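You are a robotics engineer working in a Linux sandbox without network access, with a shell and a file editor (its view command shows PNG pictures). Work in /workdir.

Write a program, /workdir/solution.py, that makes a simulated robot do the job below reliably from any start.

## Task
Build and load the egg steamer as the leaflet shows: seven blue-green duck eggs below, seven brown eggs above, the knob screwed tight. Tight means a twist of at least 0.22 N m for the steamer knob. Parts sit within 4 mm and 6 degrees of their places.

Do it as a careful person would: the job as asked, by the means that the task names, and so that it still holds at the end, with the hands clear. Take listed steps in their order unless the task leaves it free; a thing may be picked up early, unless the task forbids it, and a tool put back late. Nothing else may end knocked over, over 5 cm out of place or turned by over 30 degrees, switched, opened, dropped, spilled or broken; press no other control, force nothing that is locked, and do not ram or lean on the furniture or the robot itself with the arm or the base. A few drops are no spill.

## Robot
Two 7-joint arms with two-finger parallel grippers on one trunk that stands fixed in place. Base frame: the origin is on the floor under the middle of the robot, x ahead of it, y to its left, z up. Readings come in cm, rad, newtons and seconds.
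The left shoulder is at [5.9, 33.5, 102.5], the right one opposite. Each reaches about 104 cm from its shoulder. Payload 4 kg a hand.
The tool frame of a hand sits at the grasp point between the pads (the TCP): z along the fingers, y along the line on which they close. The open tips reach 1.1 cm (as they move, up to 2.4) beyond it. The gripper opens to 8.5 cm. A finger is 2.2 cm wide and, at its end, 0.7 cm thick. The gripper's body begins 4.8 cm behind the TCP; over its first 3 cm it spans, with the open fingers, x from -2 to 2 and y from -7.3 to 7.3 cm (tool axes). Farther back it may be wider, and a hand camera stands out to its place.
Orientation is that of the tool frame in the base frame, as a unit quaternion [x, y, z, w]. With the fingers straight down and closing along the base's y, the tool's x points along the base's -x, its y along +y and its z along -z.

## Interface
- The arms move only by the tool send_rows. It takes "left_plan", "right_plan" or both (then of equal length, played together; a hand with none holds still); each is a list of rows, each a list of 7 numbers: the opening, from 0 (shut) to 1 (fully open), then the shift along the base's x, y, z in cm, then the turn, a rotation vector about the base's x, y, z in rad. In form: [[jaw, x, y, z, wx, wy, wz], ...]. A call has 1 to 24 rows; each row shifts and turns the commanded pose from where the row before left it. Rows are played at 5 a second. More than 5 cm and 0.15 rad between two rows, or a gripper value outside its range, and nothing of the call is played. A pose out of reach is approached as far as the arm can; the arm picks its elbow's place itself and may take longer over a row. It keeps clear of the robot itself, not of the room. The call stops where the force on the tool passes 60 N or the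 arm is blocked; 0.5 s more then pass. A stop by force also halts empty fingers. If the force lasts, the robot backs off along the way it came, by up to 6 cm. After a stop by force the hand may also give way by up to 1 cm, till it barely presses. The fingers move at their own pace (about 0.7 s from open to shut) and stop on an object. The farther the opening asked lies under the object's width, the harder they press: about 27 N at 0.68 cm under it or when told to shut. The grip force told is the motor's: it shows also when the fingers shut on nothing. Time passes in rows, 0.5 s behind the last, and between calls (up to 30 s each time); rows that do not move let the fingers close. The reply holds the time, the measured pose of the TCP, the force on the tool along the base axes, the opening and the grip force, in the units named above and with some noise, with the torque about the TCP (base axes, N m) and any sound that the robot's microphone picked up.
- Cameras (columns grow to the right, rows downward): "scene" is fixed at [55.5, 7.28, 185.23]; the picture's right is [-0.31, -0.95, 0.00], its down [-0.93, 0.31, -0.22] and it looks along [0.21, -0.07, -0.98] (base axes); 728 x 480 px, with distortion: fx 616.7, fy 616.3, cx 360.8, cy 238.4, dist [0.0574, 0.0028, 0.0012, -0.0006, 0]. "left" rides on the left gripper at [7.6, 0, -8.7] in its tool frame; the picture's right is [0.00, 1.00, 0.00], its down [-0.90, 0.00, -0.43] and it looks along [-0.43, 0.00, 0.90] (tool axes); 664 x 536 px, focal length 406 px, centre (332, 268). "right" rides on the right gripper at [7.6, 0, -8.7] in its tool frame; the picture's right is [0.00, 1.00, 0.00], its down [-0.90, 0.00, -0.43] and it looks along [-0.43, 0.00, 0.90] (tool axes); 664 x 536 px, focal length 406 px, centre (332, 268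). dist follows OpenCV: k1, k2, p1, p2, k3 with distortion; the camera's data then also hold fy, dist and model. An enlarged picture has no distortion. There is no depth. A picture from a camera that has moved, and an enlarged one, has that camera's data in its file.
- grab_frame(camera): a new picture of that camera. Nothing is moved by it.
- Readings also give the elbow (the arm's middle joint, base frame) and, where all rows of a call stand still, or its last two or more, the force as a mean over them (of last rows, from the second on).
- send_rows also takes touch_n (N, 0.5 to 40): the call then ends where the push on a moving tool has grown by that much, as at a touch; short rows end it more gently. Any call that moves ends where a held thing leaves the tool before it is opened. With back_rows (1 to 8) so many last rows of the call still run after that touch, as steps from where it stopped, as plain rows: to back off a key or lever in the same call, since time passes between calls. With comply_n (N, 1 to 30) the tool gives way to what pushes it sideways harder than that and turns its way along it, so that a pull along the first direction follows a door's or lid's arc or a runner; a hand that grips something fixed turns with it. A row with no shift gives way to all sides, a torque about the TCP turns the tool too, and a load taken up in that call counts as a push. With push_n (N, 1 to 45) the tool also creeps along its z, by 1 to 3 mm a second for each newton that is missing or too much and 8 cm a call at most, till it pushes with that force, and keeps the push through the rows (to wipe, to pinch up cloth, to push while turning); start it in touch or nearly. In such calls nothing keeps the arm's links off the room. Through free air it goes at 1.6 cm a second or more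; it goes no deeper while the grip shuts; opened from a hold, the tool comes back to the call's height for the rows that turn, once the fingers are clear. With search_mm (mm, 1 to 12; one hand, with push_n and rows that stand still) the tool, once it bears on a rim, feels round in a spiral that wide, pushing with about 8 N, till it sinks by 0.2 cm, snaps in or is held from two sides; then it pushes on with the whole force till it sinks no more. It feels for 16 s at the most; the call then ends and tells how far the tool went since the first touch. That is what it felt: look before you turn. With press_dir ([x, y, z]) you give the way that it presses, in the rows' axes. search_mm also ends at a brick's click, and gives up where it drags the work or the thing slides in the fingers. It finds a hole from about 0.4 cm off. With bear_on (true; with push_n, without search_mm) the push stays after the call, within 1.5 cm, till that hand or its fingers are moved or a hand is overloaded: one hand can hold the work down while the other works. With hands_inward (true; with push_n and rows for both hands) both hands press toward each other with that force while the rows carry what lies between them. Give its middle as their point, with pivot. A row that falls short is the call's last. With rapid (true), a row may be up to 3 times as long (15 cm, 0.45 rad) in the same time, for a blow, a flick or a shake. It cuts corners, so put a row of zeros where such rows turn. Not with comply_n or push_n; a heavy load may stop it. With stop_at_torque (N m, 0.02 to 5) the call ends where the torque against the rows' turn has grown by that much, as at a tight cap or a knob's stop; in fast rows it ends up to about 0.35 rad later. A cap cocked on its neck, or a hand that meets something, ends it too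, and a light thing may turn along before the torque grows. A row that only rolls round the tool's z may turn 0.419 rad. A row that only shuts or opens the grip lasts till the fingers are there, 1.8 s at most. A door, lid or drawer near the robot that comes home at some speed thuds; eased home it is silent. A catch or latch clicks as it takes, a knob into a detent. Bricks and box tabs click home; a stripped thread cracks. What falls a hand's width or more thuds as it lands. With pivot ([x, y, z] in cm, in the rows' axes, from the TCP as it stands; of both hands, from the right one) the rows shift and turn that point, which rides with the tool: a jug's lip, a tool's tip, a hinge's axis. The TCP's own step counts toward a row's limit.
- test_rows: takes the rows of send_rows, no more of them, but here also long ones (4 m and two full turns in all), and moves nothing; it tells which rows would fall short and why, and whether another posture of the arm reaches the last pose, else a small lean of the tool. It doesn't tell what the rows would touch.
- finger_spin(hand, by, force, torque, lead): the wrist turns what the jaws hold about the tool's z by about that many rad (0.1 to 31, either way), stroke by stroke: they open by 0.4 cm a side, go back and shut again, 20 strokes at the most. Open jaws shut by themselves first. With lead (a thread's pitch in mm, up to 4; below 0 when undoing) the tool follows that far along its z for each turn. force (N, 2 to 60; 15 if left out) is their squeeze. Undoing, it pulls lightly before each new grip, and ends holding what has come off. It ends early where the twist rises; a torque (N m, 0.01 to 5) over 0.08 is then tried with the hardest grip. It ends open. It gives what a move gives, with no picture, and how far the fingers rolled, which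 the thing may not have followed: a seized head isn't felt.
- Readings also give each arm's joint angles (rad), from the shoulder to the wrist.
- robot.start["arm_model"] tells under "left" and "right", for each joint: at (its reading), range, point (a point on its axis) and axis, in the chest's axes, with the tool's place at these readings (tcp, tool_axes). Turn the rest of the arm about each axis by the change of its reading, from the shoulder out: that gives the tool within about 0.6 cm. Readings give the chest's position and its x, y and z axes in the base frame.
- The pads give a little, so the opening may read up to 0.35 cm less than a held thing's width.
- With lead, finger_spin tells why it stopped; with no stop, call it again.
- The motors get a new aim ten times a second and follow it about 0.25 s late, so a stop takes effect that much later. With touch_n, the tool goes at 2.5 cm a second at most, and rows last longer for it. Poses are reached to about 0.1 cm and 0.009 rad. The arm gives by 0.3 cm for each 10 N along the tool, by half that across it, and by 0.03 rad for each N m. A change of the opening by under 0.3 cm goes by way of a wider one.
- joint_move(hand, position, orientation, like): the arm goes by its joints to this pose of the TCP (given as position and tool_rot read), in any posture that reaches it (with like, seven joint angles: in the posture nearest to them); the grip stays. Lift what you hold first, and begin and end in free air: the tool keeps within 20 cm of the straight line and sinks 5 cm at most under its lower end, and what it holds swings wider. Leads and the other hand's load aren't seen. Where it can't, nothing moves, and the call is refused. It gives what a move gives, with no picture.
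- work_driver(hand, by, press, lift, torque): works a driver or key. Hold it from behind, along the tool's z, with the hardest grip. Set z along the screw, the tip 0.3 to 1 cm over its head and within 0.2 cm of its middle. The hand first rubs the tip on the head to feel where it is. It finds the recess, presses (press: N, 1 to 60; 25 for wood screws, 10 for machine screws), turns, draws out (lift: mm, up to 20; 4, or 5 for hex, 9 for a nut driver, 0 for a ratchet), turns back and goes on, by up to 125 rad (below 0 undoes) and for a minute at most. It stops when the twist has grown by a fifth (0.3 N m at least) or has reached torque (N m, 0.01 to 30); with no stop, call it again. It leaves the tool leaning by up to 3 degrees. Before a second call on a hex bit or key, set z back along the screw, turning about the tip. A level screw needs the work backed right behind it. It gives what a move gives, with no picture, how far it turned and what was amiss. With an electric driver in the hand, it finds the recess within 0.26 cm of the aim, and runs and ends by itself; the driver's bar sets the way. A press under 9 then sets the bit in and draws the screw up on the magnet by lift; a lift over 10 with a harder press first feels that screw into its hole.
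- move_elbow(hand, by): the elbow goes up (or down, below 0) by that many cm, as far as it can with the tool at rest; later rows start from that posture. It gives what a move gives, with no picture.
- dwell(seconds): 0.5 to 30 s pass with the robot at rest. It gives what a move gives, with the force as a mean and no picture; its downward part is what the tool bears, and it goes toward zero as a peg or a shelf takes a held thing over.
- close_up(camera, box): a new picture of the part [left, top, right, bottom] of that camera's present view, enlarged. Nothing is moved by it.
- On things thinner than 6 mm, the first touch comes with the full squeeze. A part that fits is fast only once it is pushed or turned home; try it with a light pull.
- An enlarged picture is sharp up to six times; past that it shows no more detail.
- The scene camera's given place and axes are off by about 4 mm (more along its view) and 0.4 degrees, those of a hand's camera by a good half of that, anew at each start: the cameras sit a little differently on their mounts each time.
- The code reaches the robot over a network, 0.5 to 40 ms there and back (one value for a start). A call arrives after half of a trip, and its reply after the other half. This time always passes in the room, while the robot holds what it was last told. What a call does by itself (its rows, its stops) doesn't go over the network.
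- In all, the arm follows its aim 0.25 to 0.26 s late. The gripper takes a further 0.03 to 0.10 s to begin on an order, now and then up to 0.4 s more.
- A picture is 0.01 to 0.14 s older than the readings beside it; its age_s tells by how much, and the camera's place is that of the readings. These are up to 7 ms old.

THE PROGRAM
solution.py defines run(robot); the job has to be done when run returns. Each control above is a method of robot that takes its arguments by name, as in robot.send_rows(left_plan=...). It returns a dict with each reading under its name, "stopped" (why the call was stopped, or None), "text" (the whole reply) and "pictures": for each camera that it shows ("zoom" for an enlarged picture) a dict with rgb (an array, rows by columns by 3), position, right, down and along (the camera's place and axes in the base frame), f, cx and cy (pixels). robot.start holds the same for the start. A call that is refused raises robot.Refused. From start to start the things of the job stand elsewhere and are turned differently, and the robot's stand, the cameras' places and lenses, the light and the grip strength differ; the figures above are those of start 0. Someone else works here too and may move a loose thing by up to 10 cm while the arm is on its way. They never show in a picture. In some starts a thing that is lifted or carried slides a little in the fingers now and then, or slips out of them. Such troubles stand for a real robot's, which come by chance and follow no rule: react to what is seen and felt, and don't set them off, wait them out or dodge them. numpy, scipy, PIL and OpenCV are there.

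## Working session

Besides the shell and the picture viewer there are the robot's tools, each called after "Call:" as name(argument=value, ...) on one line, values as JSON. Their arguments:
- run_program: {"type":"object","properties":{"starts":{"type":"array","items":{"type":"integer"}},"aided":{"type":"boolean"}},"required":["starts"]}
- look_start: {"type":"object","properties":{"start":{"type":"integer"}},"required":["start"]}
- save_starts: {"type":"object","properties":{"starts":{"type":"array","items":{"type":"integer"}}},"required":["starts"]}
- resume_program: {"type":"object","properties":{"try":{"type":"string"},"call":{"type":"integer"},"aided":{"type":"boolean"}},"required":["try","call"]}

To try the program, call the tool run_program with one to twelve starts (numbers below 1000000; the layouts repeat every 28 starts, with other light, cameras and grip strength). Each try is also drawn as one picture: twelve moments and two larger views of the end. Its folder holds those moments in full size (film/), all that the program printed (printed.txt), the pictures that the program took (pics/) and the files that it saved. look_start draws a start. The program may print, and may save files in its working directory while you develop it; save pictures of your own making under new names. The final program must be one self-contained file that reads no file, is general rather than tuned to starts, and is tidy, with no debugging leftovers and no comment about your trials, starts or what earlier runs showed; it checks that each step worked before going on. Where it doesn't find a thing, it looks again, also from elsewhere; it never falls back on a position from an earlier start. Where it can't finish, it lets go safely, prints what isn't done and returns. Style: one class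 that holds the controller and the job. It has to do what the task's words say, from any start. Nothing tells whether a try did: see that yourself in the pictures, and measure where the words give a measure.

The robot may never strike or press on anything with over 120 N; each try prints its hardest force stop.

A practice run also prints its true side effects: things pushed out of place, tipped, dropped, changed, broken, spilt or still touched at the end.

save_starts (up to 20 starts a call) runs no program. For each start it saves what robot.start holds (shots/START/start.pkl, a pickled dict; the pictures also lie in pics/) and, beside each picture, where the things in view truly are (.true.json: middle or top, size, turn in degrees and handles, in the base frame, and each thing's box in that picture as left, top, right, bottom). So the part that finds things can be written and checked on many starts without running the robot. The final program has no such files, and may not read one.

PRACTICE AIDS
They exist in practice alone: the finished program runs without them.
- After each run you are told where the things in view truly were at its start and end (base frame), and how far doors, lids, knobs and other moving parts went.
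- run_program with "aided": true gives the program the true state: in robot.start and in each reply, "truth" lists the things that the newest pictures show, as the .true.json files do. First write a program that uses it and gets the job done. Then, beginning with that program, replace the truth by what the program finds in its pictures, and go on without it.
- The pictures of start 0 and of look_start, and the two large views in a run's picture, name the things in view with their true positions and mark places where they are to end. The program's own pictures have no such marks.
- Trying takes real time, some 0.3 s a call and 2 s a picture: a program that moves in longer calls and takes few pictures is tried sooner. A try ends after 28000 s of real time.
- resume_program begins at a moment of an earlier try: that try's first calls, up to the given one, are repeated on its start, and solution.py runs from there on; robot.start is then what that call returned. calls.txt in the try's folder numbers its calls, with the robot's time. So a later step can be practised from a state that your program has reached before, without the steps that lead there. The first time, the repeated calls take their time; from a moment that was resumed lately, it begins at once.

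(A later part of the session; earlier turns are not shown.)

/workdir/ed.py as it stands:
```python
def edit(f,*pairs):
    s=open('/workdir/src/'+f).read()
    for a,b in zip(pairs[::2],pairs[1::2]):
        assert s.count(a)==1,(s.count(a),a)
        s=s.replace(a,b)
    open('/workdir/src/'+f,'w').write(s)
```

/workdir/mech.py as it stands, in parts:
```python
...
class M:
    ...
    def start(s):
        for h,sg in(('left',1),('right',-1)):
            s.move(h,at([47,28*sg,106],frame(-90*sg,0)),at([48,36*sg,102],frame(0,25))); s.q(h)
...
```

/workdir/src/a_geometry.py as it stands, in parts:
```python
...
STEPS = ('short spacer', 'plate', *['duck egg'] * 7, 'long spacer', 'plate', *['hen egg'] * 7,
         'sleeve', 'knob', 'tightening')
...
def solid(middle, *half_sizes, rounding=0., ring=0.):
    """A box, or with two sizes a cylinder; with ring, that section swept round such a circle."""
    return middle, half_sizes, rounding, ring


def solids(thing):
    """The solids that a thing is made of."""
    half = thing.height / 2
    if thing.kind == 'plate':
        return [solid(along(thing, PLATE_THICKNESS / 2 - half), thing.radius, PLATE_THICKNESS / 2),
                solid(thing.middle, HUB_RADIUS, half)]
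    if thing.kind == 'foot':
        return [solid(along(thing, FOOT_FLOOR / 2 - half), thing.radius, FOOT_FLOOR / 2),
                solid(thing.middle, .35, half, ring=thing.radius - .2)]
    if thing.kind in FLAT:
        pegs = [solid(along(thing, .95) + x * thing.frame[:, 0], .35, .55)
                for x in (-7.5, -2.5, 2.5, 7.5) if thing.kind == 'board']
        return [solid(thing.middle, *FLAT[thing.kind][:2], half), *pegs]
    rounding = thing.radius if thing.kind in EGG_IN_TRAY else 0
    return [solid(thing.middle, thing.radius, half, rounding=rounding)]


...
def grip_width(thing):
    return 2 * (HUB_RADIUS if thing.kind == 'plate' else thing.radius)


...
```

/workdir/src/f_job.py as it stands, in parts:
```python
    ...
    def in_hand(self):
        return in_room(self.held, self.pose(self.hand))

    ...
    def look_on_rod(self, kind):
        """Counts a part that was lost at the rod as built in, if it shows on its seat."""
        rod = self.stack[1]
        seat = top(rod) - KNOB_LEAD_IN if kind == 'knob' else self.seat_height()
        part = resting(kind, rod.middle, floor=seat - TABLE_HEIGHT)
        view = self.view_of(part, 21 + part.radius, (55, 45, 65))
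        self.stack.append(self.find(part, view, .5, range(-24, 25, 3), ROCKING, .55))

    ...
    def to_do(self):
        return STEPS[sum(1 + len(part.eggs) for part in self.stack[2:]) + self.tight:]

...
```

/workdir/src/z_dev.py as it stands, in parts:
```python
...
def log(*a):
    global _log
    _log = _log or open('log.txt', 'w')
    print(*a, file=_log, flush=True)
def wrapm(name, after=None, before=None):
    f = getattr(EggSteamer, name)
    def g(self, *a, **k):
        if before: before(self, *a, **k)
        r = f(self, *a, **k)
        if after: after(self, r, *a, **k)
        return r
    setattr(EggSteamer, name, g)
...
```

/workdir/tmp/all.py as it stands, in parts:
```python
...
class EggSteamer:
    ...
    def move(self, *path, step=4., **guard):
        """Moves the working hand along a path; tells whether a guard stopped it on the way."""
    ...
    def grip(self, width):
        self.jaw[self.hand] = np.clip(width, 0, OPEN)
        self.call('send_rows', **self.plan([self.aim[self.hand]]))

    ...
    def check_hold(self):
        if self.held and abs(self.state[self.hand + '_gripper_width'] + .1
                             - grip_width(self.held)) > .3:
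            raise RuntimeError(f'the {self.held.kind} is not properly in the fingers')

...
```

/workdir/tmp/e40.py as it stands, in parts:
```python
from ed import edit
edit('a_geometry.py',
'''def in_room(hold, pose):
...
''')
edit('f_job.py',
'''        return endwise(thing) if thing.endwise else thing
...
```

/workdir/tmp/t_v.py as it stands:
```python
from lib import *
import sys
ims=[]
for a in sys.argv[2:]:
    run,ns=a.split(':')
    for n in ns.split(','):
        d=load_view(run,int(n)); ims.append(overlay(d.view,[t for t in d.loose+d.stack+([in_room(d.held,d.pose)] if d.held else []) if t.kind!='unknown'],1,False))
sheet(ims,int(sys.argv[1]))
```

View /workdir/tmp/m1.png

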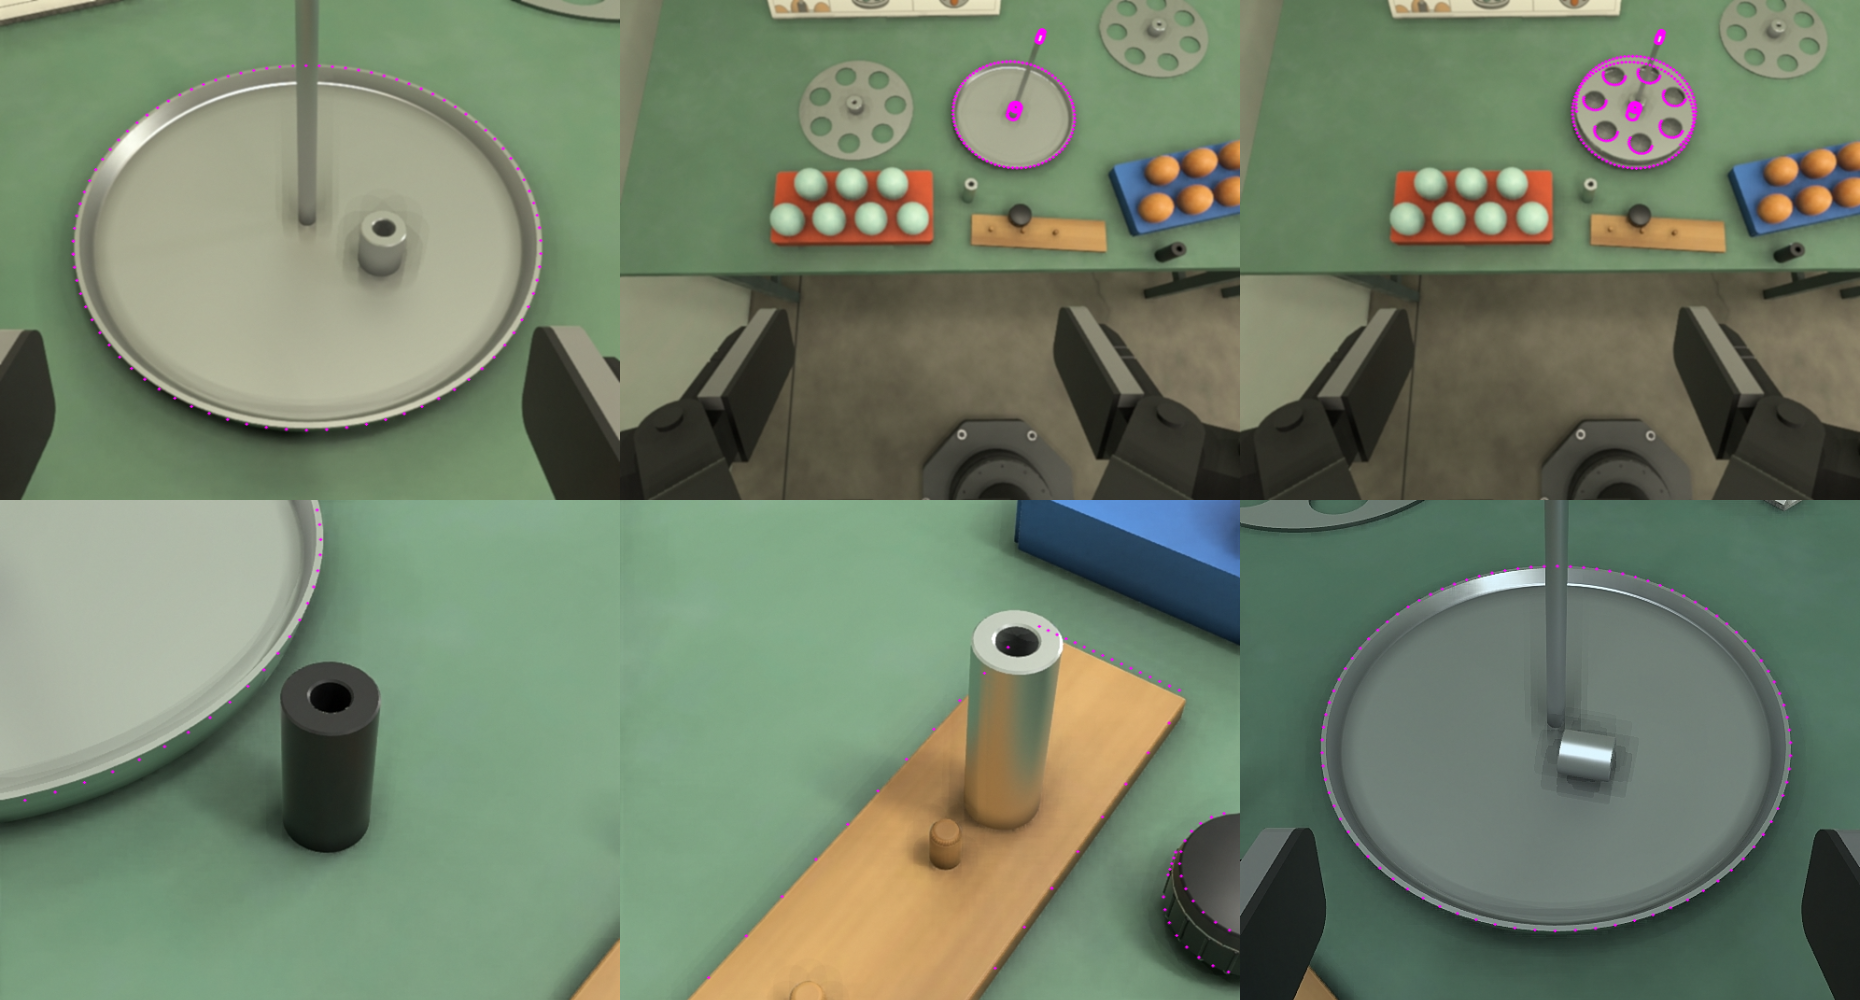

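```bash
cd /workdir; cat > tmp/e41.py <<'E'
from ed import edit
edit('f_job.py','ROCKING, .55))','ROCKING, .47))')
edit('a_geometry.py','solid(thing.middle, .35, half, ring=thing.radius - .2)','solid(thing.middle, .45, half, ring=thing.radius - .3)')
E
./py tmp/e41.py; cat > tmp/x_drops.py <<'E'


# ---- development: made-up slips near and on the rod
_done = set()
def _rng(self, k): return np.random.default_rng(int(abs(self.robot.start['left_position'][0] * 1e4 + 1e3 * np.sum(self.robot.start['left_wrist_force']))) + k)
def _release(self, why):
    log('FAULT', why, self.held.kind, self.in_hand().middle)
    w = grip_width(self.held); self.grip(w + .7); self.grip(w - .8); self.check_hold()
def _near(self, r, view):
    k = len(self.to_do()); rng = _rng(self, k)
    if rng.random() < NEAR.get(self.held.kind, 0) and ('n', k) not in _done:
        _done.add(('n', k))
        d = (self.stack[1].middle - self.in_hand().middle) * [1, 1, 0]
        self.move((self.aim[self.hand][0] + d * rng.uniform(-1.2, .6) + np.r_[0, rng.uniform(-3, 3), 0], self.aim[self.hand][1]))
        _release(self, 'near')
wrapm('review_hold', _near)
def _on(self, r, *a):
    k = len(self.to_do())
    if _rng(self, k + 50).random() < ON.get(len(STEPS) - k, 0) and ('o', k) not in _done:
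        _done.add(('o', k)); _release(self, 'on')
wrapm('start_on_rod', _on)
NEAR, ON = {'short spacer': .3, 'long spacer': .35, 'sleeve': .4, 'knob': .6}, {9: .4, 10: .4, 18: .4}
E
./mk tmp/x_drops.py
```

```text
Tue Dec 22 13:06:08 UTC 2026
```

Call:
run_program(starts=[228,229,230,233,235,236], aided=true)

```text
start 228: the program ran to its end; ended at 1489 s after 834 calls; force stops 0; side effects: none; picture: runs/038_start228/film.png
truly, at the start (base frame, cm): steamer foot middle [76.3, 8.9, 83.1], turned -94.0 degrees; short spacer middle [61.0, 6.1, 75.9], turned -43.0 degrees; duck egg middle [57.7, 45.9, 77.8], turned 9.0 degrees; duck egg middle [57.7, 39.7, 77.8], turned -9.0 degrees; duck egg middle [57.7, 33.5, 77.8], turned 9.0 degrees; duck egg middle [57.7, 27.3, 77.8], turned 24.0 degrees; duck egg middle [63.3, 42.8, 77.9], turned 6.0 degrees; duck egg middle [63.3, 36.6, 77.8], turned 180.0 degrees; duck egg middle [63.3, 30.4, 77.9], turned -6.0 degrees; egg plate middle [82.7, 33.7, 75.0], turned -72.0 degrees; long spacer middle [53.1, 15.9, 74.9], turned -88.0 degrees; hen egg middle [60.5, -7.9, 77.4], turned 88.0 degrees; hen egg middle [60.3, -14.1, 77.5], turned -45.0 degrees; hen egg middle [60.1, -20.3, 77.5], turned 41.0 degrees; hen egg middle [59.9, -26.5, 77.4], turned -148.0 degrees; hen egg middle [66.0, -11.2, 77.5], turned 18.0 degrees
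truly, at the end (base frame, cm): steamer foot middle [76.3, 8.9, 83.1], turned -94.0 degrees; short spacer middle [76.3, 8.9, 75.9], turned 111.0 degrees; duck egg middle [81.4, 13.3, 78.8], turned -124.0 degrees; duck egg middle [79.4, 2.9, 78.8], turned -118.0 degrees; duck egg middle [82.9, 7.6, 78.7], turned -79.0 degrees; duck egg middle [76.0, 15.7, 78.7], turned -178.0 degrees; duck egg middle [70.8, 12.9, 78.7], turned -159.0 degrees; duck egg middle [69.7, 7.1, 78.7], turned 117.0 degrees; duck egg middle [73.5, 2.6, 78.8], turned 65.0 degrees; egg plate middle [76.2, 8.9, 78.0], turned -126.0 degrees; long spacer middle [76.3, 8.9, 81.7], turned 12.0 degrees; hen egg middle [82.9, 7.4, 85.9], turned 104.0 degrees; hen egg middle [76.2, 15.6, 85.8], turned 105.0 degrees; hen egg middle [81.5, 13.2, 85.8], turned -63.0 degrees; hen egg middle [79.3, 2.8, 85.8], turned -95.0 degrees; hen egg middle [73.4, 2.7, 85.9], turned 167.0 degrees
Setback: the short spacer is not properly in the fingers.
Setback: the long spacer is not properly in the fingers.
Setback: the long spacer is not properly in the fingers.
Setback: the knob is not properly in the fingers.
Setback: no pose for this step can be reached.
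Setback: no pose for this step can be reached.
Setback: the knob is not where it was expected.
Not done: knob, tightening

start 229: the program ran to its end; ended at 1713 s after 854 calls; force stops 0; side effects: none; picture: runs/038_start229/film.png
truly, at the start (base frame, cm): steamer foot middle [80.5, 6.0, 83.1], turned 89.0 degrees; short spacer middle [66.8, 1.0, 75.1], turned -50.0 degrees; duck egg middle [59.8, 44.7, 77.8], turned 3.0 degrees; duck egg middle [59.2, 38.5, 77.8], turned -14.0 degrees; duck egg middle [58.6, 32.3, 77.8], turned 4.0 degrees; duck egg middle [58.1, 26.2, 77.8], turned 19.0 degrees; duck egg middle [65.1, 41.1, 77.9], turned 1.0 degrees; duck egg middle [64.5, 34.9, 77.8], turned 175.0 degrees; duck egg middle [63.9, 28.7, 77.9], turned -12.0 degrees; egg plate middle [82.9, 36.3, 75.0], turned 96.0 degrees; long spacer middle [60.9, 9.8, 77.5], turned -31.0 degrees; hen egg middle [61.6, -12.1, 77.4], turned 85.0 degrees; hen egg middle [61.2, -18.3, 77.5], turned -47.0 degrees; hen egg middle [60.7, -24.5, 77.5], turned 39.0 degrees; hen egg middle [60.3, -30.7, 77.4], turned -151.0 degrees; hen egg middle [67.0, -15.6, 77.5], turned 15.0 degrees
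truly, at the end (base frame, cm): steamer foot middle [80.5, 5.9, 83.1], turned 89.0 degrees; short spacer middle [80.5, 5.9, 75.9], turned 26.0 degrees; duck egg middle [85.8, 10.2, 78.7], turned -168.0 degrees; duck egg middle [83.5, -0.1, 78.7], turned -87.0 degrees; duck egg middle [87.2, 4.5, 78.7], turned -30.0 degrees; duck egg middle [80.4, 12.7, 78.7], turned -28.0 degrees; duck egg middle [75.1, 10.1, 78.7], turned -94.0 degrees; duck egg middle [73.9, 4.3, 78.7], turned -165.0 degrees; duck egg middle [77.6, -0.2, 78.7], turned -130.0 degrees; egg plate middle [80.5, 5.9, 78.0], turned 26.0 degrees; long spacer middle [80.5, 5.9, 81.7], turned -12.0 degrees; hen egg middle [83.5, -0.1, 85.9], turned -80.0 degrees; hen egg middle [85.7, 10.3, 85.8], turned -40.0 degrees; hen egg middle [87.1, 4.6, 85.8], turned 35.0 degrees; hen egg middle [77.6, -0.2, 85.8], turned -84.0 degrees; hen egg middle [73.9, 4.4, 85.8], turned -131.0 degrees
Setback: the long spacer is not properly in the fingers.
Setback: the long spacer is not properly in the fingers.
Setback: the knob is not properly in the fingers.
Setback: the knob does not go onto the rod.
Setback: the knob does not go onto the rod.
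Setback: the knob does not go onto the rod.
Not done: knob, tightening

start 230: the program ran to its end; ended at 1218 s after 709 calls; force stops 0; side effects: none; picture: runs/038_start230/film.png
truly, at the start (base frame, cm): steamer foot middle [80.0, 5.0, 83.1], turned -90.0 degrees; short spacer middle [63.0, -4.4, 75.9], turned 81.0 degrees; duck egg middle [60.9, 40.1, 77.8], turned 9.0 degrees; duck egg middle [60.9, 33.9, 77.8], turned -9.0 degrees; duck egg middle [60.9, 27.7, 77.8], turned 9.0 degrees; duck egg middle [60.9, 21.5, 77.8], turned 24.0 degrees; duck egg middle [66.5, 37.0, 77.9], turned 7.0 degrees; duck egg middle [66.5, 30.8, 77.8], turned -180.0 degrees; duck egg middle [66.5, 24.6, 77.9], turned -6.0 degrees; egg plate middle [85.8, 35.6, 75.0], turned 27.0 degrees; long spacer middle [67.0, 3.9, 76.7], turned 110.0 degrees; hen egg middle [63.3, -16.3, 77.4], turned 88.0 degrees; hen egg middle [63.1, -22.5, 77.5], turned -44.0 degrees; hen egg middle [63.0, -28.7, 77.5], turned 42.0 degrees; hen egg middle [62.8, -34.9, 77.4], turned -148.0 degrees; hen egg middle [68.8, -19.5, 77.5], turned 18.0 degrees
truly, at the end (base frame, cm): steamer foot middle [80.0, 5.0, 83.1], turned -90.0 degrees; short spacer middle [80.1, 5.0, 75.9], turned 124.0 degrees; duck egg middle [80.1, 11.7, 78.8], turned 91.0 degrees; duck egg middle [82.9, -1.2, 78.7], turned -50.0 degrees; duck egg middle [86.6, 3.4, 78.7], turned -63.0 degrees; duck egg middle [85.3, 9.1, 78.7], turned 49.0 degrees; duck egg middle [77.0, -1.1, 78.7], turned -77.0 degrees; duck egg middle [73.3, 3.5, 78.7], turned -166.0 degrees; duck egg middle [74.7, 9.3, 78.8], turned 178.0 degrees; egg plate middle [80.0, 5.0, 78.0], turned -78.0 degrees; hen egg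 middle [82.9, -1.1, 85.8], turned -125.0 degrees; hen egg middle [85.3, 9.2, 85.9], turned 10.0 degrees; hen egg middle [86.6, 3.5, 85.9], turned 78.0 degrees; hen egg middle [77.0, -1.1, 85.8], turned -112.0 degrees; hen egg middle [73.3, 3.6, 85.8], turned 102.0 degrees; hen egg middle [74.7, 9.3, 85.9], turned 142.0 degrees
Setback: the long spacer is not properly in the fingers.
Setback: the plate is not properly in the fingers.
Setback: the sleeve is not properly in the fingers.
Setback: no pose for this step can be reached.
Setback: no pose for this step can be reached.
Setback: no pose for this step can be reached.
Not done: sleeve, knob, tightening

start 233: the program ran to its end; ended at 1317 s after 743 calls; force stops 0; side effects: none; picture: runs/038_start233/film.png
truly, at the start (base frame, cm): steamer foot middle [84.4, -5.5, 83.1], turned -82.0 degrees; short spacer middle [69.2, -9.5, 75.9], turned -132.0 degrees; duck egg middle [63.1, 30.8, 77.8], turned 9.0 degrees; duck egg middle [63.1, 24.6, 77.8], turned -9.0 degrees; duck egg middle [63.1, 18.4, 77.8], turned 9.0 degrees; duck egg middle [63.1, 12.2, 77.8], turned 24.0 degrees; duck egg middle [68.7, 27.7, 77.9], turned 6.0 degrees; duck egg middle [68.7, 21.5, 77.8], turned 180.0 degrees; duck egg middle [68.7, 15.3, 77.9], turned -6.0 degrees; egg plate middle [84.6, 24.3, 75.0], turned 85.0 degrees; long spacer middle [59.9, -12.9, 76.7], turned -147.0 degrees; hen egg middle [64.2, -22.9, 77.4], turned 91.0 degrees; hen egg middle [64.4, -29.1, 77.5], turned -42.0 degrees; hen egg middle [64.5, -35.3, 77.5], turned 44.0 degrees; hen egg middle [64.6, -41.5, 77.4], turned -145.0 degrees; hen egg middle [69.9, -25.9, 77.5], turned 21.0 degrees
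truly, at the end (base frame, cm): steamer foot middle [84.4, -5.4, 83.1], turned -83.0 degrees; short spacer middle [84.5, -5.5, 75.9], turned -22.0 degrees; duck egg middle [85.2, 1.3, 78.7], turned 75.0 degrees; duck egg middle [90.9, -7.7, 78.7], turned -119.0 degrees; duck egg middle [86.7, -11.9, 78.7], turned -123.0 degrees; duck egg middle [90.2, -1.9, 78.7], turned 21.0 degrees; duck egg middle [80.8, -11.2, 78.7], turned -125.0 degrees; duck egg middle [77.7, -6.3, 78.7], turned 155.0 degrees; duck egg middle [79.6, -0.7, 78.7], turned -172.0 degrees; egg plate middle [84.4, -5.5, 78.0], turned 19.0 degrees; long spacer middle [84.5, -5.5, 81.7], turned 105.0 degrees; hen egg middle [80.9, -11.2, 85.8], turned 160.0 degrees; hen egg middle [90.9, -7.6, 85.9], turned 74.0 degrees; hen egg middle [90.2, -1.8, 85.8], turned 76.0 degrees; hen egg middle [86.7, -11.8, 85.8], turned -23.0 degrees; hen egg middle [77.7, -6.2, 85.8], turned -71.0 degrees
Setback: the long spacer is not properly in the fingers.
The steamer is built.

start 235: the program ran to its end; ended at 1349 s after 735 calls; force stops 0; side effects: none; picture: runs/038_start235/film.png
truly, at the start (base frame, cm): steamer foot middle [76.7, 0.6, 83.1], turned -177.0 degrees; short spacer middle [62.5, 6.8, 74.9], turned -89.0 degrees; duck egg middle [61.8, 39.8, 77.8], turned 8.0 degrees; duck egg middle [61.7, 33.6, 77.8], turned -10.0 degrees; duck egg middle [61.6, 27.4, 77.8], turned 8.0 degrees; duck egg middle [61.5, 21.2, 77.8], turned 23.0 degrees; duck egg middle [67.3, 36.6, 77.9], turned 6.0 degrees; duck egg middle [67.2, 30.4, 77.8], turned 179.0 degrees; duck egg middle [67.1, 24.2, 77.9], turned -7.0 degrees; egg plate middle [87.2, 28.7, 75.0], turned 6.0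 degrees; long spacer middle [63.1, -4.8, 76.7], turned 17.0 degrees; hen egg middle [56.7, -19.8, 77.4], turned 94.0 degrees; hen egg middle [57.2, -26.0, 77.5], turned -38.0 degrees; hen egg middle [57.7, -32.2, 77.5], turned 48.0 degrees; hen egg middle [58.2, -38.3, 77.4], turned -142.0 degrees; hen egg middle [62.5, -22.4, 77.5], turned 24.0 degrees
truly, at the end (base frame, cm): steamer foot middle [76.7, 0.7, 83.1], turned -177.0 degrees; short spacer middle [76.8, 0.7, 75.9], turned -104.0 degrees; duck egg middle [76.9, 7.3, 78.7], turned 88.0 degrees; duck egg middle [79.4, -5.5, 78.7], turned -120.0 degrees; duck egg middle [83.3, -1.1, 78.7], turned -51.0 degrees; duck egg middle [82.2, 4.7, 78.7], turned -147.0 degrees; duck egg middle [73.5, -5.4, 78.7], turned -104.0 degrees; duck egg middle [70.0, -0.6, 78.8], turned -48.0 degrees; duck egg middle [71.6, 5.1, 78.8], turned -176.0 degrees; egg plate middle [76.7, 0.6, 78.0], turned -79.0 degrees; long spacer middle [76.7, 0.7, 81.7], turned -33.0 degrees; hen egg middle [83.3, -1.3, 85.9], turned 123.0 degrees; hen egg middle [82.3, 4.5, 85.8], turned -41.0 degrees; hen egg middle [77.2, 7.4, 85.8], turned 73.0 degrees; hen egg middle [79.3, -5.7, 85.8], turned -76.0 degrees; hen egg middle [73.4, -5.3, 85.8], turned -87.0 degrees
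Setback: the long spacer is not properly in the fingers.
Setback: the plate is not properly in the fingers.
The steamer is built.

start 236: the program ran to its end; ended at 2210 s after 1225 calls; force stops 0; side effects: none; picture: runs/038_start236/film.png
truly, at the start (base frame, cm): steamer foot middle [74.1, 7.3, 83.1], turned -89.0 degrees; short spacer middle [54.5, -8.8, 75.1], turned 33.0 degrees; duck egg middle [58.1, 40.8, 77.8], turned 9.0 degrees; duck egg middle [58.1, 34.6, 77.8], turned -9.0 degrees; duck egg middle [58.1, 28.4, 77.8], turned 9.0 degrees; duck egg middle [58.1, 22.2, 77.8], turned 24.0 degrees; duck egg middle [63.7, 37.7, 77.9], turned 6.0 degrees; duck egg middle [63.7, 31.5, 77.8], turned 180.0 degrees; duck egg middle [63.7, 25.3, 77.9], turned -6.0 degrees; egg plate middle [79.5, 29.5, 75.0], turned -90.0 degrees; long spacer middle [51.3, 11.5, 76.7], turned 110.0 degrees; hen egg middle [59.0, -16.1, 77.4], turned 92.0 degrees; hen egg middle [59.2, -22.3, 77.5], turned -41.0 degrees; hen egg middle [59.4, -28.5, 77.5], turned 45.0 degrees; hen egg middle [59.6, -34.7, 77.4], turned -144.0 degrees; hen egg middle [64.7, -19.0, 77.5], turned 22.0 degrees
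truly, at the end (base frame, cm): steamer foot middle [74.1, 7.3, 83.1], turned -89.0 degrees; short spacer middle [74.1, 7.3, 75.9], turned 70.0 degrees; duck egg middle [73.4, 14.0, 78.8], turned 104.0 degrees; duck egg middle [80.8, 6.4, 78.7], turned -31.0 degrees; duck egg middle [77.7, 1.4, 78.7], turned 170.0 degrees; duck egg middle [78.9, 12.0, 78.8], turned -16.0 degrees; duck egg middle [71.8, 0.8, 78.7], turned 161.0 degrees; duck egg middle [67.6, 5.1, 78.7], turned 50.0 degrees; duck egg middle [68.4, 10.9, 78.8], turned -173.0 degrees; egg plate middle [74.1, 7.3, 78.0], turned -174.0 degrees; long spacer middle [72.7, 5.2, 78.2], turned 63.0 degrees; hen egg middle [59.0, -16.1, 77.4], turned 92.0 degrees; hen egg middle [59.2, -22.3, 77.5], turned -41.0 degrees; hen egg middle [59.4, -28.5, 77.5], turned 45.0 degrees; hen egg middle [59.6, -34.7, 77.4], turned -144.0 degrees; hen egg middle [64.7, -19.0, 77.5], turned 22.0 degrees
Setback: the short spacer is not where it was expected.
Setback: the long spacer is not properly in the fingers.
Setback: not found: long spacer.
Setback: no pose for this step can be reached.
Setback: not found: long spacer.
Not done: long spacer, plate, hen egg, hen egg, hen egg, hen egg, hen egg, hen egg, hen egg, sleeve, knob, tightening
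```

```bash
cd /workdir; for s in 228 229 230 233 235 236; do echo == $s; awk '/^FAULT/{on=1} on' runs/038_start$s/log.txt | awk '/  view/{v=$2} /FAULT|TROUBLE|read .*\(/{print v, $0} /FAULT on/{f=1} f&&/find /{print v,$0; f=0}' | sed "s/array(//; s/  */ /g; s/RuntimeError: //; s/\['do_job.*//; s/ last fit.*//; s/ d \[.*//" | grep -v "not properly" | awk '/FAULT/{k=$4} /FAULT|TROUBLE|find/||index($0,k)' | cut -c1-130; done; ./py tmp/t_drift.py 038_start233 038_start235 | awk 'NR%5==1'; ./el 038
```

```text
== 228
 FAULT near short spacer [73.2 8.71 94.56]
29 read [53.25 15.25 77.15] [('long spacer', [53.03, 15.78, 74.94]), 90.0, 0.6)]
31 read [87. 17.75 77.15] [('short spacer', [87.1 , 17.82, 74.9 ]), 0.9, 0.85)]
60 FAULT near long spacer [64.64 11.13 96.08]
68 read [65.75 13. 77.15] [('long spacer', [64.67, 10.97, 76.63]), 0.2, 0.75)]
71 FAULT on long spacer [76.15 8.86 83.82]
72 find long spacer score 0.70 at [76.18 8.82 81.75]
108 FAULT near knob [71.55 -1.17 94.55]
112 read [76.26 8.81 85.5 ] [('knob', [81.94, 12.92, 86.34]), 25.9, 0.52)]
112 TROUBLE no pose for this step can be reached
116 read [76.25 8.82 85.5 ] [('knob', [81.7 , 12.99, 86.79]), 41.2, 0.55)]
116 TROUBLE no pose for this step can be reached
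123 read [76.26 8.81 85.5 ] [('knob', [81.9 , 12.98, 86.5 ]), 19.8, 0.52)]
124 TROUBLE the knob is not where it was expected
== 229
 FAULT near long spacer [73.26 2.14 96.09]
55 read [69.5 -3.5 77.15] [('long spacer', [70.03, -2.55, 74.94]), 90.0, 0.75)]
58 FAULT on long spacer [80.51 5.96 87.1 ]
59 find long spacer score 0.65 at [80.56 5.98 81.75]
68 FAULT on plate [80.55 6.01 85.47]
69 find hen egg score 0.98 at [ 60.3 -30.67 77.45]
93 FAULT on sleeve [80.6 5.96 88.75]
94 find knob score 0.71 at [65.82 9.35 75.15]
95 FAULT near knob [77.05 -2.78 94.83]
99 read [ 75. -22.5 77.15] [('knob', [ 75.42, -23.1 , 75. ]), 6.4, 0.74)]
106 TROUBLE the knob does not go onto the rod
110 read [ 75.25 -22.75 77.15] [('knob', [ 75.59, -22.98, 74.98]), 6.2, 0.75)]
117 TROUBLE the knob does not go onto the rod
121 read [ 75.25 -22.75 77.15] [('knob', [ 75.55, -23.1 , 75.07]), 6.1, 0.73)]
128 TROUBLE the knob does not go onto the rod
== 230
 FAULT on long spacer [79.94 5.05 85.64]
49 find long spacer score 0.72 at [79.92 4.96 81.75]
58 FAULT on plate [80.01 4.99 90.04]
59 find plate score 0.84 at [79.96 4.97 85.5 ]
89 FAULT near sleeve [74.04 4.6 95.8 ]
95 read [79.97 5.13 85.5 ] [('sleeve', [78.4 , 7.72, 85.73]), 90.0, 0.76)]
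95 TROUBLE no pose for this step can be reached
105 read [79.99 5.16 85.5 ] [('sleeve', [78.4 , 7.69, 85.7 ]), 89.8, 0.75)]
105 TROUBLE no pose for this step can be reached
113 read [79.97 5.14 85.5 ] [('sleeve', [78.41, 7.7 , 85.71]), 89.9, 0.75)]
113 TROUBLE no pose for this step can be reached
== 233
 FAULT on long spacer [84.49 -5.52 85.6 ]
56 find long spacer score 0.63 at [84.4 -5.35 81.75]
65 FAULT on plate [84.49 -5.39 85.53]
66 find hen egg score 0.98 at [ 64.22 -22.94 77.45]
90 FAULT on sleeve [84.47 -5.36 88.76]
91 find knob score 0.55 at [58.6 -7.92 75.15]
== 235
 FAULT on long spacer [76.8 0.65 85.69]
50 find long spacer score 0.74 at [76.68 0.74 81.75]
59 FAULT on plate [76.8 0.67 89.93]
60 find plate score 0.89 at [76.83 0.67 85.51]
== 236
 FAULT near long spacer [69.04 4.49 96.15]
106 TROUBLE not found: long spacer
139 read [74.08 7.15 78. ] [('long spacer', [72.55, 5.1 , 77.99]), 87.6, 0.54)]
139 TROUBLE no pose for this step can be reached
212 TROUBLE not found: long spacer
038_start233
swing -0.11 -0.02 | shut  0.02 -0.07 F   2.6   1.0 1.0s | end -0.02  0.01 F   3.6   1.7 | open -0.01  0.00 1.3s 
swing -0.15 -0.05 | shut -0.01 -0.11 F   0.4  -0.8 1.1s | end -0.03  0.03 F   0.1   0.0 | open -0.10  0.10 0.9s 
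swing  0.02 -0.21 | shut -0.03 -0.18 F  -1.9  -1.4 0.9s | end -0.07  0.04 F  -2.1   0.8 | open -0.07  0.04 1.7s 
swing -0.01 -0.01 | shut  0.02 -0.04 F   2.2  -0.7 0.9s | end  0.01 -0.01 F   1.9   2.0 | open -0.08 -0.08 0.9s 
swing  0.10  0.13 | shut  0.13 -0.00 F   2.3  -2.1 1.4s | end  0.01 -0.21 F   3.6  -3.5 | open  0.00 -0.21 1.4s 
swing -0.06 -0.15 | shut -0.08 -0.12 F  -2.5   1.6 1.7s | end -0.02  0.02 F  -3.8   2.7 | open -0.03  0.03 1.4s 
swing  0.00 -0.06 | shut -0.03 -0.08 F   0.6  -0.1 1.1s | end  0.00 -0.01 F  -1.2  -1.3 | open  0.08  0.06 1.0s 
swing  0.02 -0.06 | shut -0.02 -0.05 F  -0.6   1.9 1.5s | end  0.00 -0.06 F  -3.3   1.3 | open  0.13  0.03 0.9s 
038_start228 bounds ('77.75', '61.25') left max 73.0 right max 55.0 low 107.0 NO WAY 8 elbow moves 28 joint 28 leant 0 trouble 7
038_start229 bounds ('77.75', '66.0') left max 64.0 right max 56.0 low 104.0 NO WAY 1 elbow moves 12 joint 23 leant 0 trouble 6
038_start230 bounds ('77.75', '66.0') left max 68.0 right max 57.0 low 108.0 NO WAY 0 elbow moves 16 joint 21 leant 0 trouble 6
038_start233 bounds ('65.75', '76.0') left max 65.0 right max 68.0 low 97.0 NO WAY 0 elbow moves 18 joint 12 leant 1 trouble 1
038_start235 bounds ('70.75', '71.5') left max 64.0 right max 64.0 low 109.0 NO WAY 0 elbow moves 17 joint 13 leant 0 trouble 2
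038_start236 bounds ('77.75', '66.0') left max 71.0 right max 57.0 low 99.0 NO WAY 4 elbow moves 59 joint 34 leant 0 trouble 5
```

```bash
cd /workdir; grep -v "^    S \|^    T \|close_up\|settled\|^survey\|view \|tri " runs/038_start233/log.txt | grep -B9 -A4 "leant on" | sed "s/send_ //; s/ T\[[^]]*\]//; s/ g[0-9.]* / /; s/  */ /g" | cut -c1-420; grep "^survey" runs/038_start233/log.txt | cut -c1-70
```

```text
 t=72.5 l n=11 [ 43.94 19.99 120.04] [ 0. 40. -0.] F[0.1, 0.5, 0.0] w8.53 q[ 0.1 -0.2 -0.4 1.8 0.3 1. -0.6] e[ -4. 34. 143.] 
 t=81.6 move_ l n=0 [ 43.93 20.01 120.03] [ 0. 40. -0.] F[-0.3, -0.1, -0.4] w8.53 q[ 0.1 -0.2 -0.4 1.8 0.3 1. -0.6] e[ -4. 34. 143.] {'hand': 'left', 'by': 25} ['left hand out of reach, approached as far as the arm can: row 1']
 t=84.3 l n=8 [ 49.42 21.73 103.38] [-38. 56. 0.] F[-1.0, 0.8, 0.7] w8.53 q[ 1.7 -0.5 1.5 2.4 0. -0. 0.7] e[ 10. 54. 139.] 
 t=89.0 move_ l n=0 [ 49.46 21.78 103.38] [-38. 56. -0.] F[-0.2, -0.2, 0.4] w8.53 q[ 1.7 -0.1 1.9 2.4 1.6 -0.5 -0.9] e[ 8. 38. 144.] {'hand': 'left', 'by': 25} ['left hand out of reach, approached as far as the arm can: row 1']
 t=90.8 l n=5 [51.41 22.43 93.68] [-52. 61. 0.] F[-0.3, 0.7, 0.3] w8.53 q[ 2.1 -0.7 2.3 2.3 1.5 -0.5 -0.2] e[ 22. 55. 135.] 
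 t=92.7 move_ l n=0 [51.4 22.42 93.7 ] [-52. 61. 0.] F[-0.2, 0.5, 0.3] w8.53 q[ 2.6 -0.5 3. 2.3 1.5 -0.9 -0.3] e[ 25. 43. 139.] {'hand': 'left', 'by': 25} ['left hand out of reach, approached as far as the arm can: row 1']
 t=94.2 l n=5 [52.65 22.95 84.28] [-61. 65. 1.] F[-0.1, 0.1, 0.0] w8.53 q[ 2.3 -1. 2.7 2.2 1.6 -0.8 -0.1] e[ 31. 57. 126.] 
 speck unknown [57.5 14.5 77.15] [('sleeve', 0.0, 76.5, 0.93), ('long spacer', 0.0, 77.1, 0.68), ('short spacer', 90.0, 75.2, 0.6), ('sleeve', 25.0, 76.8, 0.54)]
 t=99.4 move_ l n=0 [52.65 22.95 84.27] [-61. 65. 1.] F[0.0, 1.0, -0.2] w8.53 q[ 2.5 -0.9 2.9 2.2 1.6 -1. -0.1] e[ 34. 52. 128.] {'hand': 'left', 'by': 25} ['left hand out of reach, approached as far as the arm can: row 1']
 t=102.8 l n=13 [52.51 22.23 84.65] [-63. 64. 2.] F[0.2, 0.3, -0.1] w8.53 q[ 2.1 -1.1 2.3 2.2 1.7 -0.4 -0.1] e[ 27. 65. 121.] ['the left upper arm leant on something, up to 70 N', 'hardest press of base, trunk or arm so far: 69 N', 'stops so far: 1', 'stopped in row 2 (left hand): the arm was blocked (upper arm on something outside); the commanded pose is now the measured one']
 t=107.3 l n=14 [37.98 42.98 97.94] [-0. -0. -0.] F[0.7, 0.4, 0.1] w8.53 q[ 1.7 -0.6 1.6 2. 0.6 1.3 -0.4] e[ 10. 55. 138.] ['hardest press of base, trunk or arm so far: 69 N', 'stops so far: 1']
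 t=113.0 joint l n=0 [38.02 43.02 98.04] [-0. -0. 0.] F[-0.5, 0.4, -0.3] w8.53 q[-0.3 0.1 0.1 1.9 -0. 1.1 0.3] e[ 12. 35. 144.] {'hand': 'left'} ['hardest press of base, trunk or arm so far: 69 N', 'stops so far: 1']
 t=119.3 l n=16 [49.96 -4.87 84.19] [-18. 65. -1.] F[0.3, -2.0, 0.0] w8.53 q[ 0.7 1. -0.4 2.2 2.4 1.3 -2.9] e[ 31. 10. 127.] ['hardest press of base, trunk or arm so far: 69 N', 'stops so far: 1']
 speck unknown [59.25 -7.75 77.15] [('knob', 0.0, 75.4, 0.8), ('knob', 25.0, 76.1, 0.75), ('knob', 90.0, 76.1, 0.37)]
survey {'left': np.float64(65.75), 'right': np.float64(75.0)} {'left':
survey {'left': np.float64(65.75), 'right': np.float64(75.75)} {'left'
survey {'left': np.float64(65.75), 'right': np.float64(76.0)} {'left':
```

```bash
cd /workdir; ./py tmp/t_v.py 3 038_start233:1,2 038_start229:99,100 038_start228:112 038_start230:95
```

```text
(no output)
```

View /workdir/tmp/m1.png

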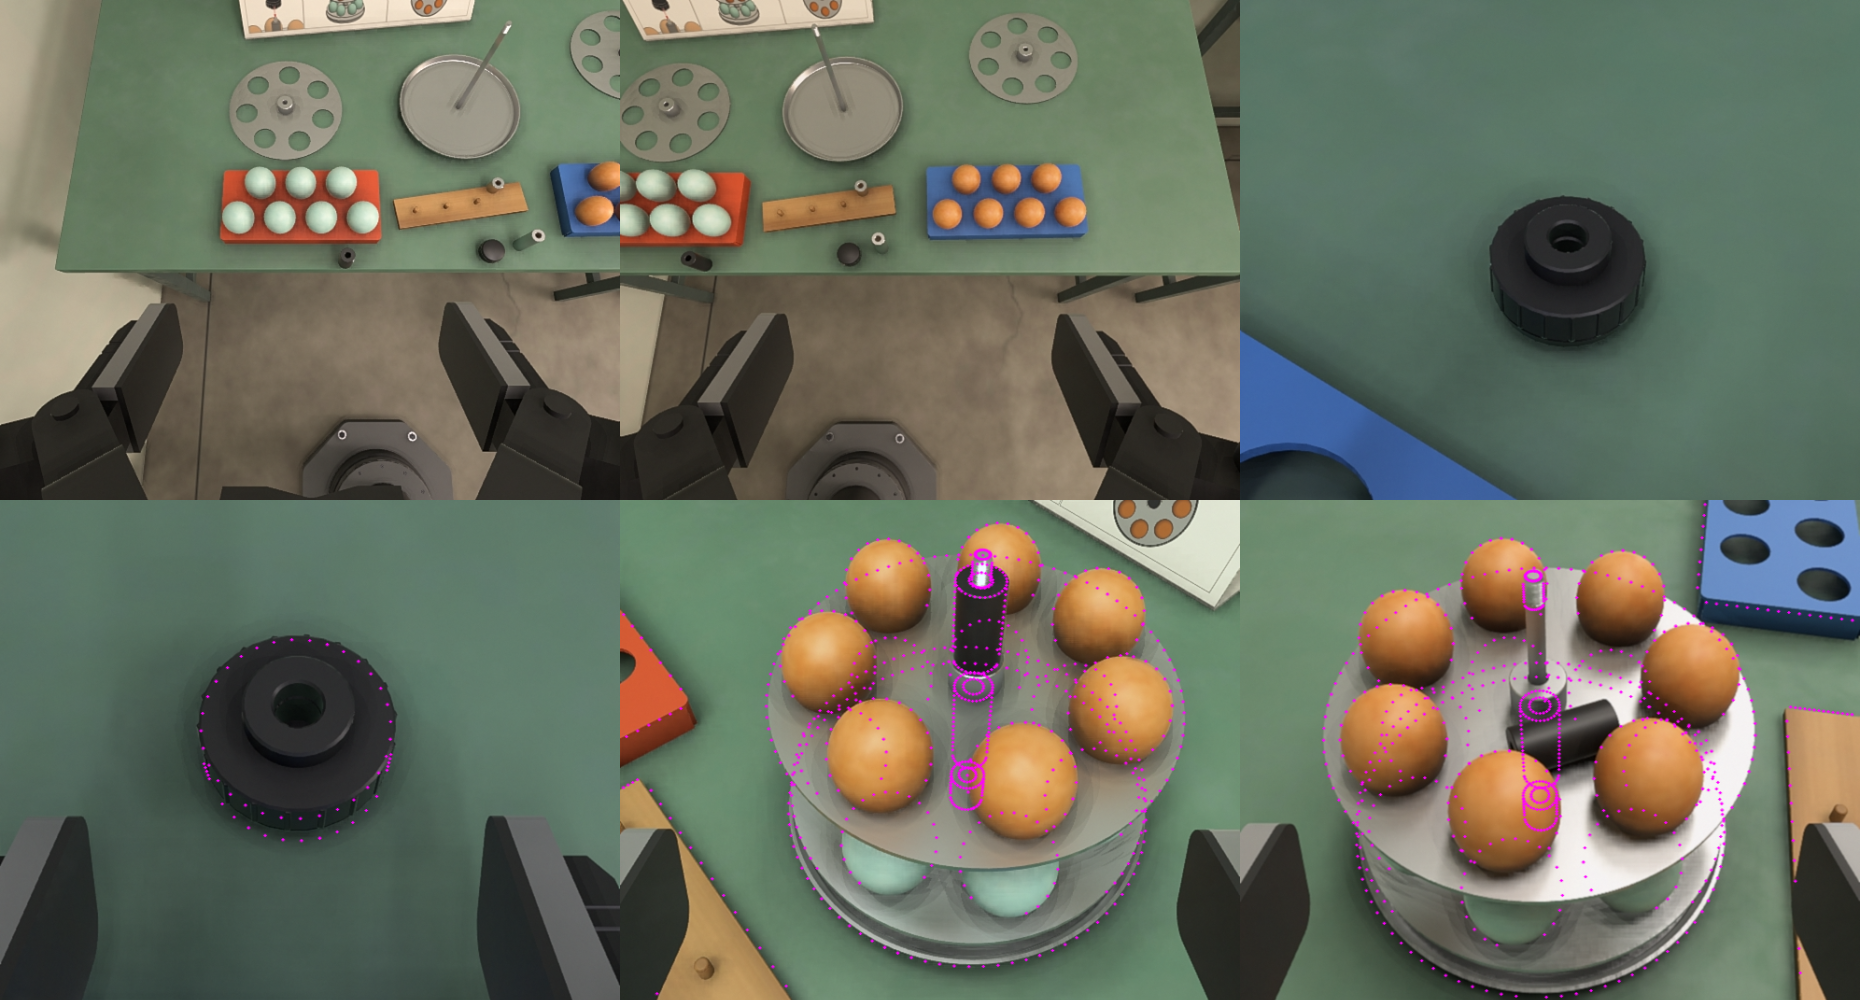

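```bash
cd /workdir; cat > tmp/t_q2.py <<'E'
import re,glob,sys,numpy as np
np.set_printoptions(precision=1,suppress=True,linewidth=200)
pat=re.compile(r't=(\S+) (\S+) (l|r) n=\d+ \[(.*?)\] \[(.*?)\] .* q\[(.*?)\] e\[(.*?)\]')
pq=[]
for d in sorted(sum([glob.glob(f'runs/{a}*') for a in sys.argv[2:]],[])):
    t=open(d+'/log.txt').read()
    b=re.findall(r"'left': np.float64\((.*?)\), 'right': np.float64\((.*?)\)", t)[-1]; b=dict(l=float(b[0]),r=float(b[1]))
    rows=[(float(m[0]),m[1],m[2],*[np.array(x.split(),float) for x in m[3:]]) for m in pat.findall(t)]
    pq+=[r[5][1] for r in rows if abs(r[3][0]-38)<1 and abs(r[3][2]-98)<1 and r[1]=='joint']
    near=[(b[r[2]]-r[6][1]*(1 if r[2]=='l' else -1),r) for r in rows]
    last=-99
    for m,r in near:
        if m<float(sys.argv[1]) and r[0]-last>15:
            last=r[0]; print(d[5:],f'{m:.0f}',*r)
    print(d[5:],'flipped shoulder rows',sum(r[5][1]<-.3 for r in rows),'of',len(rows)) if any(r[5][1]<-.3 for r in rows) else 0
print(np.unique(pq,return_counts=True))
E
./py tmp/t_q2.py 9 036 038
```

```text
036_start197 5 194.1 send_ r [ 50.1 -10.1  85.5] [68. 56. -0.] [-0.8  1.2 -1.2  2.2 -0.6 -0.1  2. ] [ 34. -61. 119.]
036_start200 9 123.0 send_ l [48.7 29.3 84.2] [-54.  65.   0.] [ 1.9 -1.2  2.3  2.3 -1.3  0.4  3.1] [ 19.  69. 120.]
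036_start200 5 201.6 send_ l [47.4 24.4 83.9] [-61.  65.   0.] [-1.3  1.5 -1.2  2.2  0.9  0.1  0.9] [ 17.  73. 108.]
036_start200 7 511.7 send_ l [48.2 28.6 83.1] [-55.  65.   0.] [-1.3  1.3 -0.9  2.2 -1.3  0.2  3.1] [ 17.  71. 115.]
036_start200 5 568.5 send_ l [47.8 23.9 83.9] [-61.  65.   0.] [-1.3  1.4 -1.2  2.2  0.8  0.1  0.9] [ 18.  73. 108.]
036_start200 8 1063.7 send_ r [ 62.9 -26.7  84.1] [45. 35. -0.] [-0.7  0.9 -0.9  1.8  0.5  0.3  0.5] [ 31. -53. 130.]
036_start200 flipped shoulder rows 10 of 453
036_start203 3 153.5 send_ l [54.8 15.2 86.4] [-60.  55.   0.] [-0.8  1.2 -1.2  2.1 -1.  -0.1  2.3] [ 31.  63. 119.]
036_start203 4 430.6 send_ l [54.7 15.1 86.2] [-60.  55.  -0.] [-0.8  1.2 -1.2  2.1 -0.8 -0.1  2.2] [ 31.  62. 119.]
036_start203 7 1125.7 send_ l [52.8 18.4 87.7] [-53.  49.   0.] [-0.9  0.9 -1.1  2.2 -0.6 -0.1  1.7] [ 27.  59. 127.]
036_start203 flipped shoulder rows 18 of 255
036_start204 9 129.5 send_ l [42.  21.8 96. ] [-18.  24.  -0.] [-0.9  0.6 -1.7  2.2  1.1  0.9 -1.1] [ 20.  52. 137.]
036_start204 8 206.3 send_ l [53.6 39.4 89.8] [-30.  37.  -0.] [-1.   0.6 -0.8  2.1 -0.5  0.2  1.4] [ 17.  53. 138.]
036_start204 8 335.9 send_ l [55.8 29.  83.9] [-57.  35.   0.] [-0.7  0.8 -0.7  1.9 -0.3  0.3  1.5] [ 27.  53. 133.]
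036_start205 8 203.4 send_ r [ 55.3 -22.8  84.4] [59. 65.  1.] [-1.1  1.4 -1.1  2.1 -0.3  0.1  2. ] [ 25. -70. 112.]
036_start205 8 490.4 send_ l [66.1 31.1 83.9] [-53.  35.  -0.] [-0.8  1.  -0.9  1.6  0.4  0.5  0.8] [ 32.  58. 125.]
036_start206 4 454.9 send_ l [57.1 22.9 88.6] [-50.  52.   0.] [-0.9  1.  -1.1  2.1 -0.5 -0.   1.7] [ 26.  62. 126.]
036_start206 8 583.8 send_ l [56.  31.7 86.4] [-44.  37.   0.] [-0.9  0.8 -0.9  2.   0.4  0.2  0.7] [ 23.  58. 132.]
036_start207 8 495.5 send_ l [65.  40.1 83.9] [-57.  35.   0.] [-0.9  1.1 -1.   1.5  0.4  0.7  1. ] [ 28.  63. 122.]
036_start207 flipped shoulder rows 3 of 398
036_start208 8 227.4 send_ l [47.1 20.  84.1] [-66.  65.  -0.] [-1.   1.2 -0.9  2.2 -1.4  0.3  3.1] [ 25.  67. 117.]
036_start208 8 552.0 send_ l [61.5 41.1 84. ] [-56.  35.  -0.] [-1.   1.1 -1.2  1.6  0.6  0.7  0.9] [ 24.  67. 120.]
036_start208 8 738.1 send_ r [ 59.3 -29.4  85.6] [44. 38. -0.] [-0.9  0.9 -1.   2.   0.7  0.2  0.3] [ 27. -58. 129.]
036_start208 flipped shoulder rows 3 of 405
036_start209 flipped shoulder rows 1 of 392
038_start228 9 98.2 send_ l [48.4 29.6 84.6] [-53.  65.  -1.] [ 1.9 -1.1  2.3  2.3 -1.3  0.4  3. ] [ 19.  69. 121.]
038_start228 8 247.3 send_ l [68.8 52.4 80.2] [-22.  52.   0.] [-1.2  1.3 -1.   1.7  0.5  0.1  0.8] [ 21.  70. 116.]
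038_start228 8 323.4 send_ l [48.3 28.9 83.8] [-54.  65.  -1.] [-1.2  1.2 -0.9  2.2 -1.3  0.3  3. ] [ 18.  70. 118.]
038_start228 5 388.1 send_ l [48.1 24.5 83.7] [-61.  65.   0.] [-1.3  1.5 -1.2  2.2  0.8  0.1  0.9] [ 18.  73. 108.]
038_start228 9 777.8 send_ l [48.2 29.  83.9] [-54.  65.  -1.] [-1.2  1.2 -0.8  2.2 -1.4  0.4  3.1] [ 19.  69. 120.]
038_start228 8 939.2 send_ l [48.2 28.9 83.8] [-54.  65.  -1.] [-1.2  1.2 -0.9  2.2 -1.4  0.4  3.1] [ 18.  70. 119.]
038_start228 7 1014.0 send_ r [ 57.1 -29.5  84. ] [43. 35. -0.] [-0.8  0.8 -0.8  2.   0.2  0.2  0.8] [ 27. -54. 132.]
038_start228 6 1130.8 send_ r [ 62.6 -26.4  83.9] [45. 35. -0.] [-0.7  0.9 -0.9  1.8  0.7  0.3  0.3] [ 31. -55. 128.]
038_start228 8 1444.5 send_ r [63.4 -4.  99.1] [52. 65. -0.] [-0.6  1.  -1.3  1.9 -0.5 -0.3  1.5] [ 35. -53. 125.]
038_start228 flipped shoulder rows 18 of 427
038_start229 flipped shoulder rows 4 of 453
038_start230 flipped shoulder rows 6 of 351
038_start233 9 94.2 send_ l [52.6 22.9 84.3] [-61.  65.   1.] [ 2.3 -1.   2.7  2.2  1.6 -0.8 -0.1] [ 31.  57. 126.]
038_start233 4 224.5 send_ l [74.  34.5 88.9] [-47.  65.   0.] [-0.9  1.1 -0.8  1.5 -0.8  0.5  2.1] [ 31.  62. 120.]
038_start233 8 501.6 send_ l [66.3 30.9 83.9] [-53.  35.  -0.] [-0.7  1.  -0.9  1.6  0.4  0.5  0.8] [ 32.  58. 125.]
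038_start233 8 646.5 send_ r [ 54.1 -17.   83.9] [66. 65. -0.] [ 2.1 -1.4  2.   2.1  0.   0.1  1.6] [ 28. -68. 110.]
038_start233 flipped shoulder rows 8 of 447
038_start235 7 194.3 send_ l [48.9 13.7 87.5] [-67.  58.  -0.] [-0.9  1.2 -1.2  2.2 -0.8 -0.1  2.3] [ 29.  64. 119.]
038_start235 8 332.4 send_ l [59.5 43.3 84. ] [-53.  35.  -0.] [-1.   1.  -0.9  1.7  0.1  0.6  1.3] [ 23.  63. 127.]
038_start235 8 656.0 send_ r [ 49.6 -11.4  86. ] [69. 58.  0.] [-0.8  1.2 -1.2  2.2 -0.8 -0.1  2.2] [ 32. -63. 117.]
038_start235 8 914.7 send_ r [ 60.9 -37.8  83.9] [47. 35.  0.] [-1.   1.  -1.1  1.8  0.7  0.5  0.6] [ 24. -64. 124.]
038_start235 flipped shoulder rows 10 of 435
038_start236 8 908.8 send_ l [45.1 49.3 84.2] [-28.  65.   0.] [-1.7  1.1 -0.8  2.2 -1.4  0.4  3. ] [  1.  70. 121.]
038_start236 7 1459.4 send_ l [45.  49.3 84.2] [-27.  65.  -0.] [-1.7  1.1 -0.8  2.2 -1.4  0.4  3. ] [  1.  71. 121.]
038_start236 flipped shoulder rows 3 of 511
(array([0.1]), array([232]))
```

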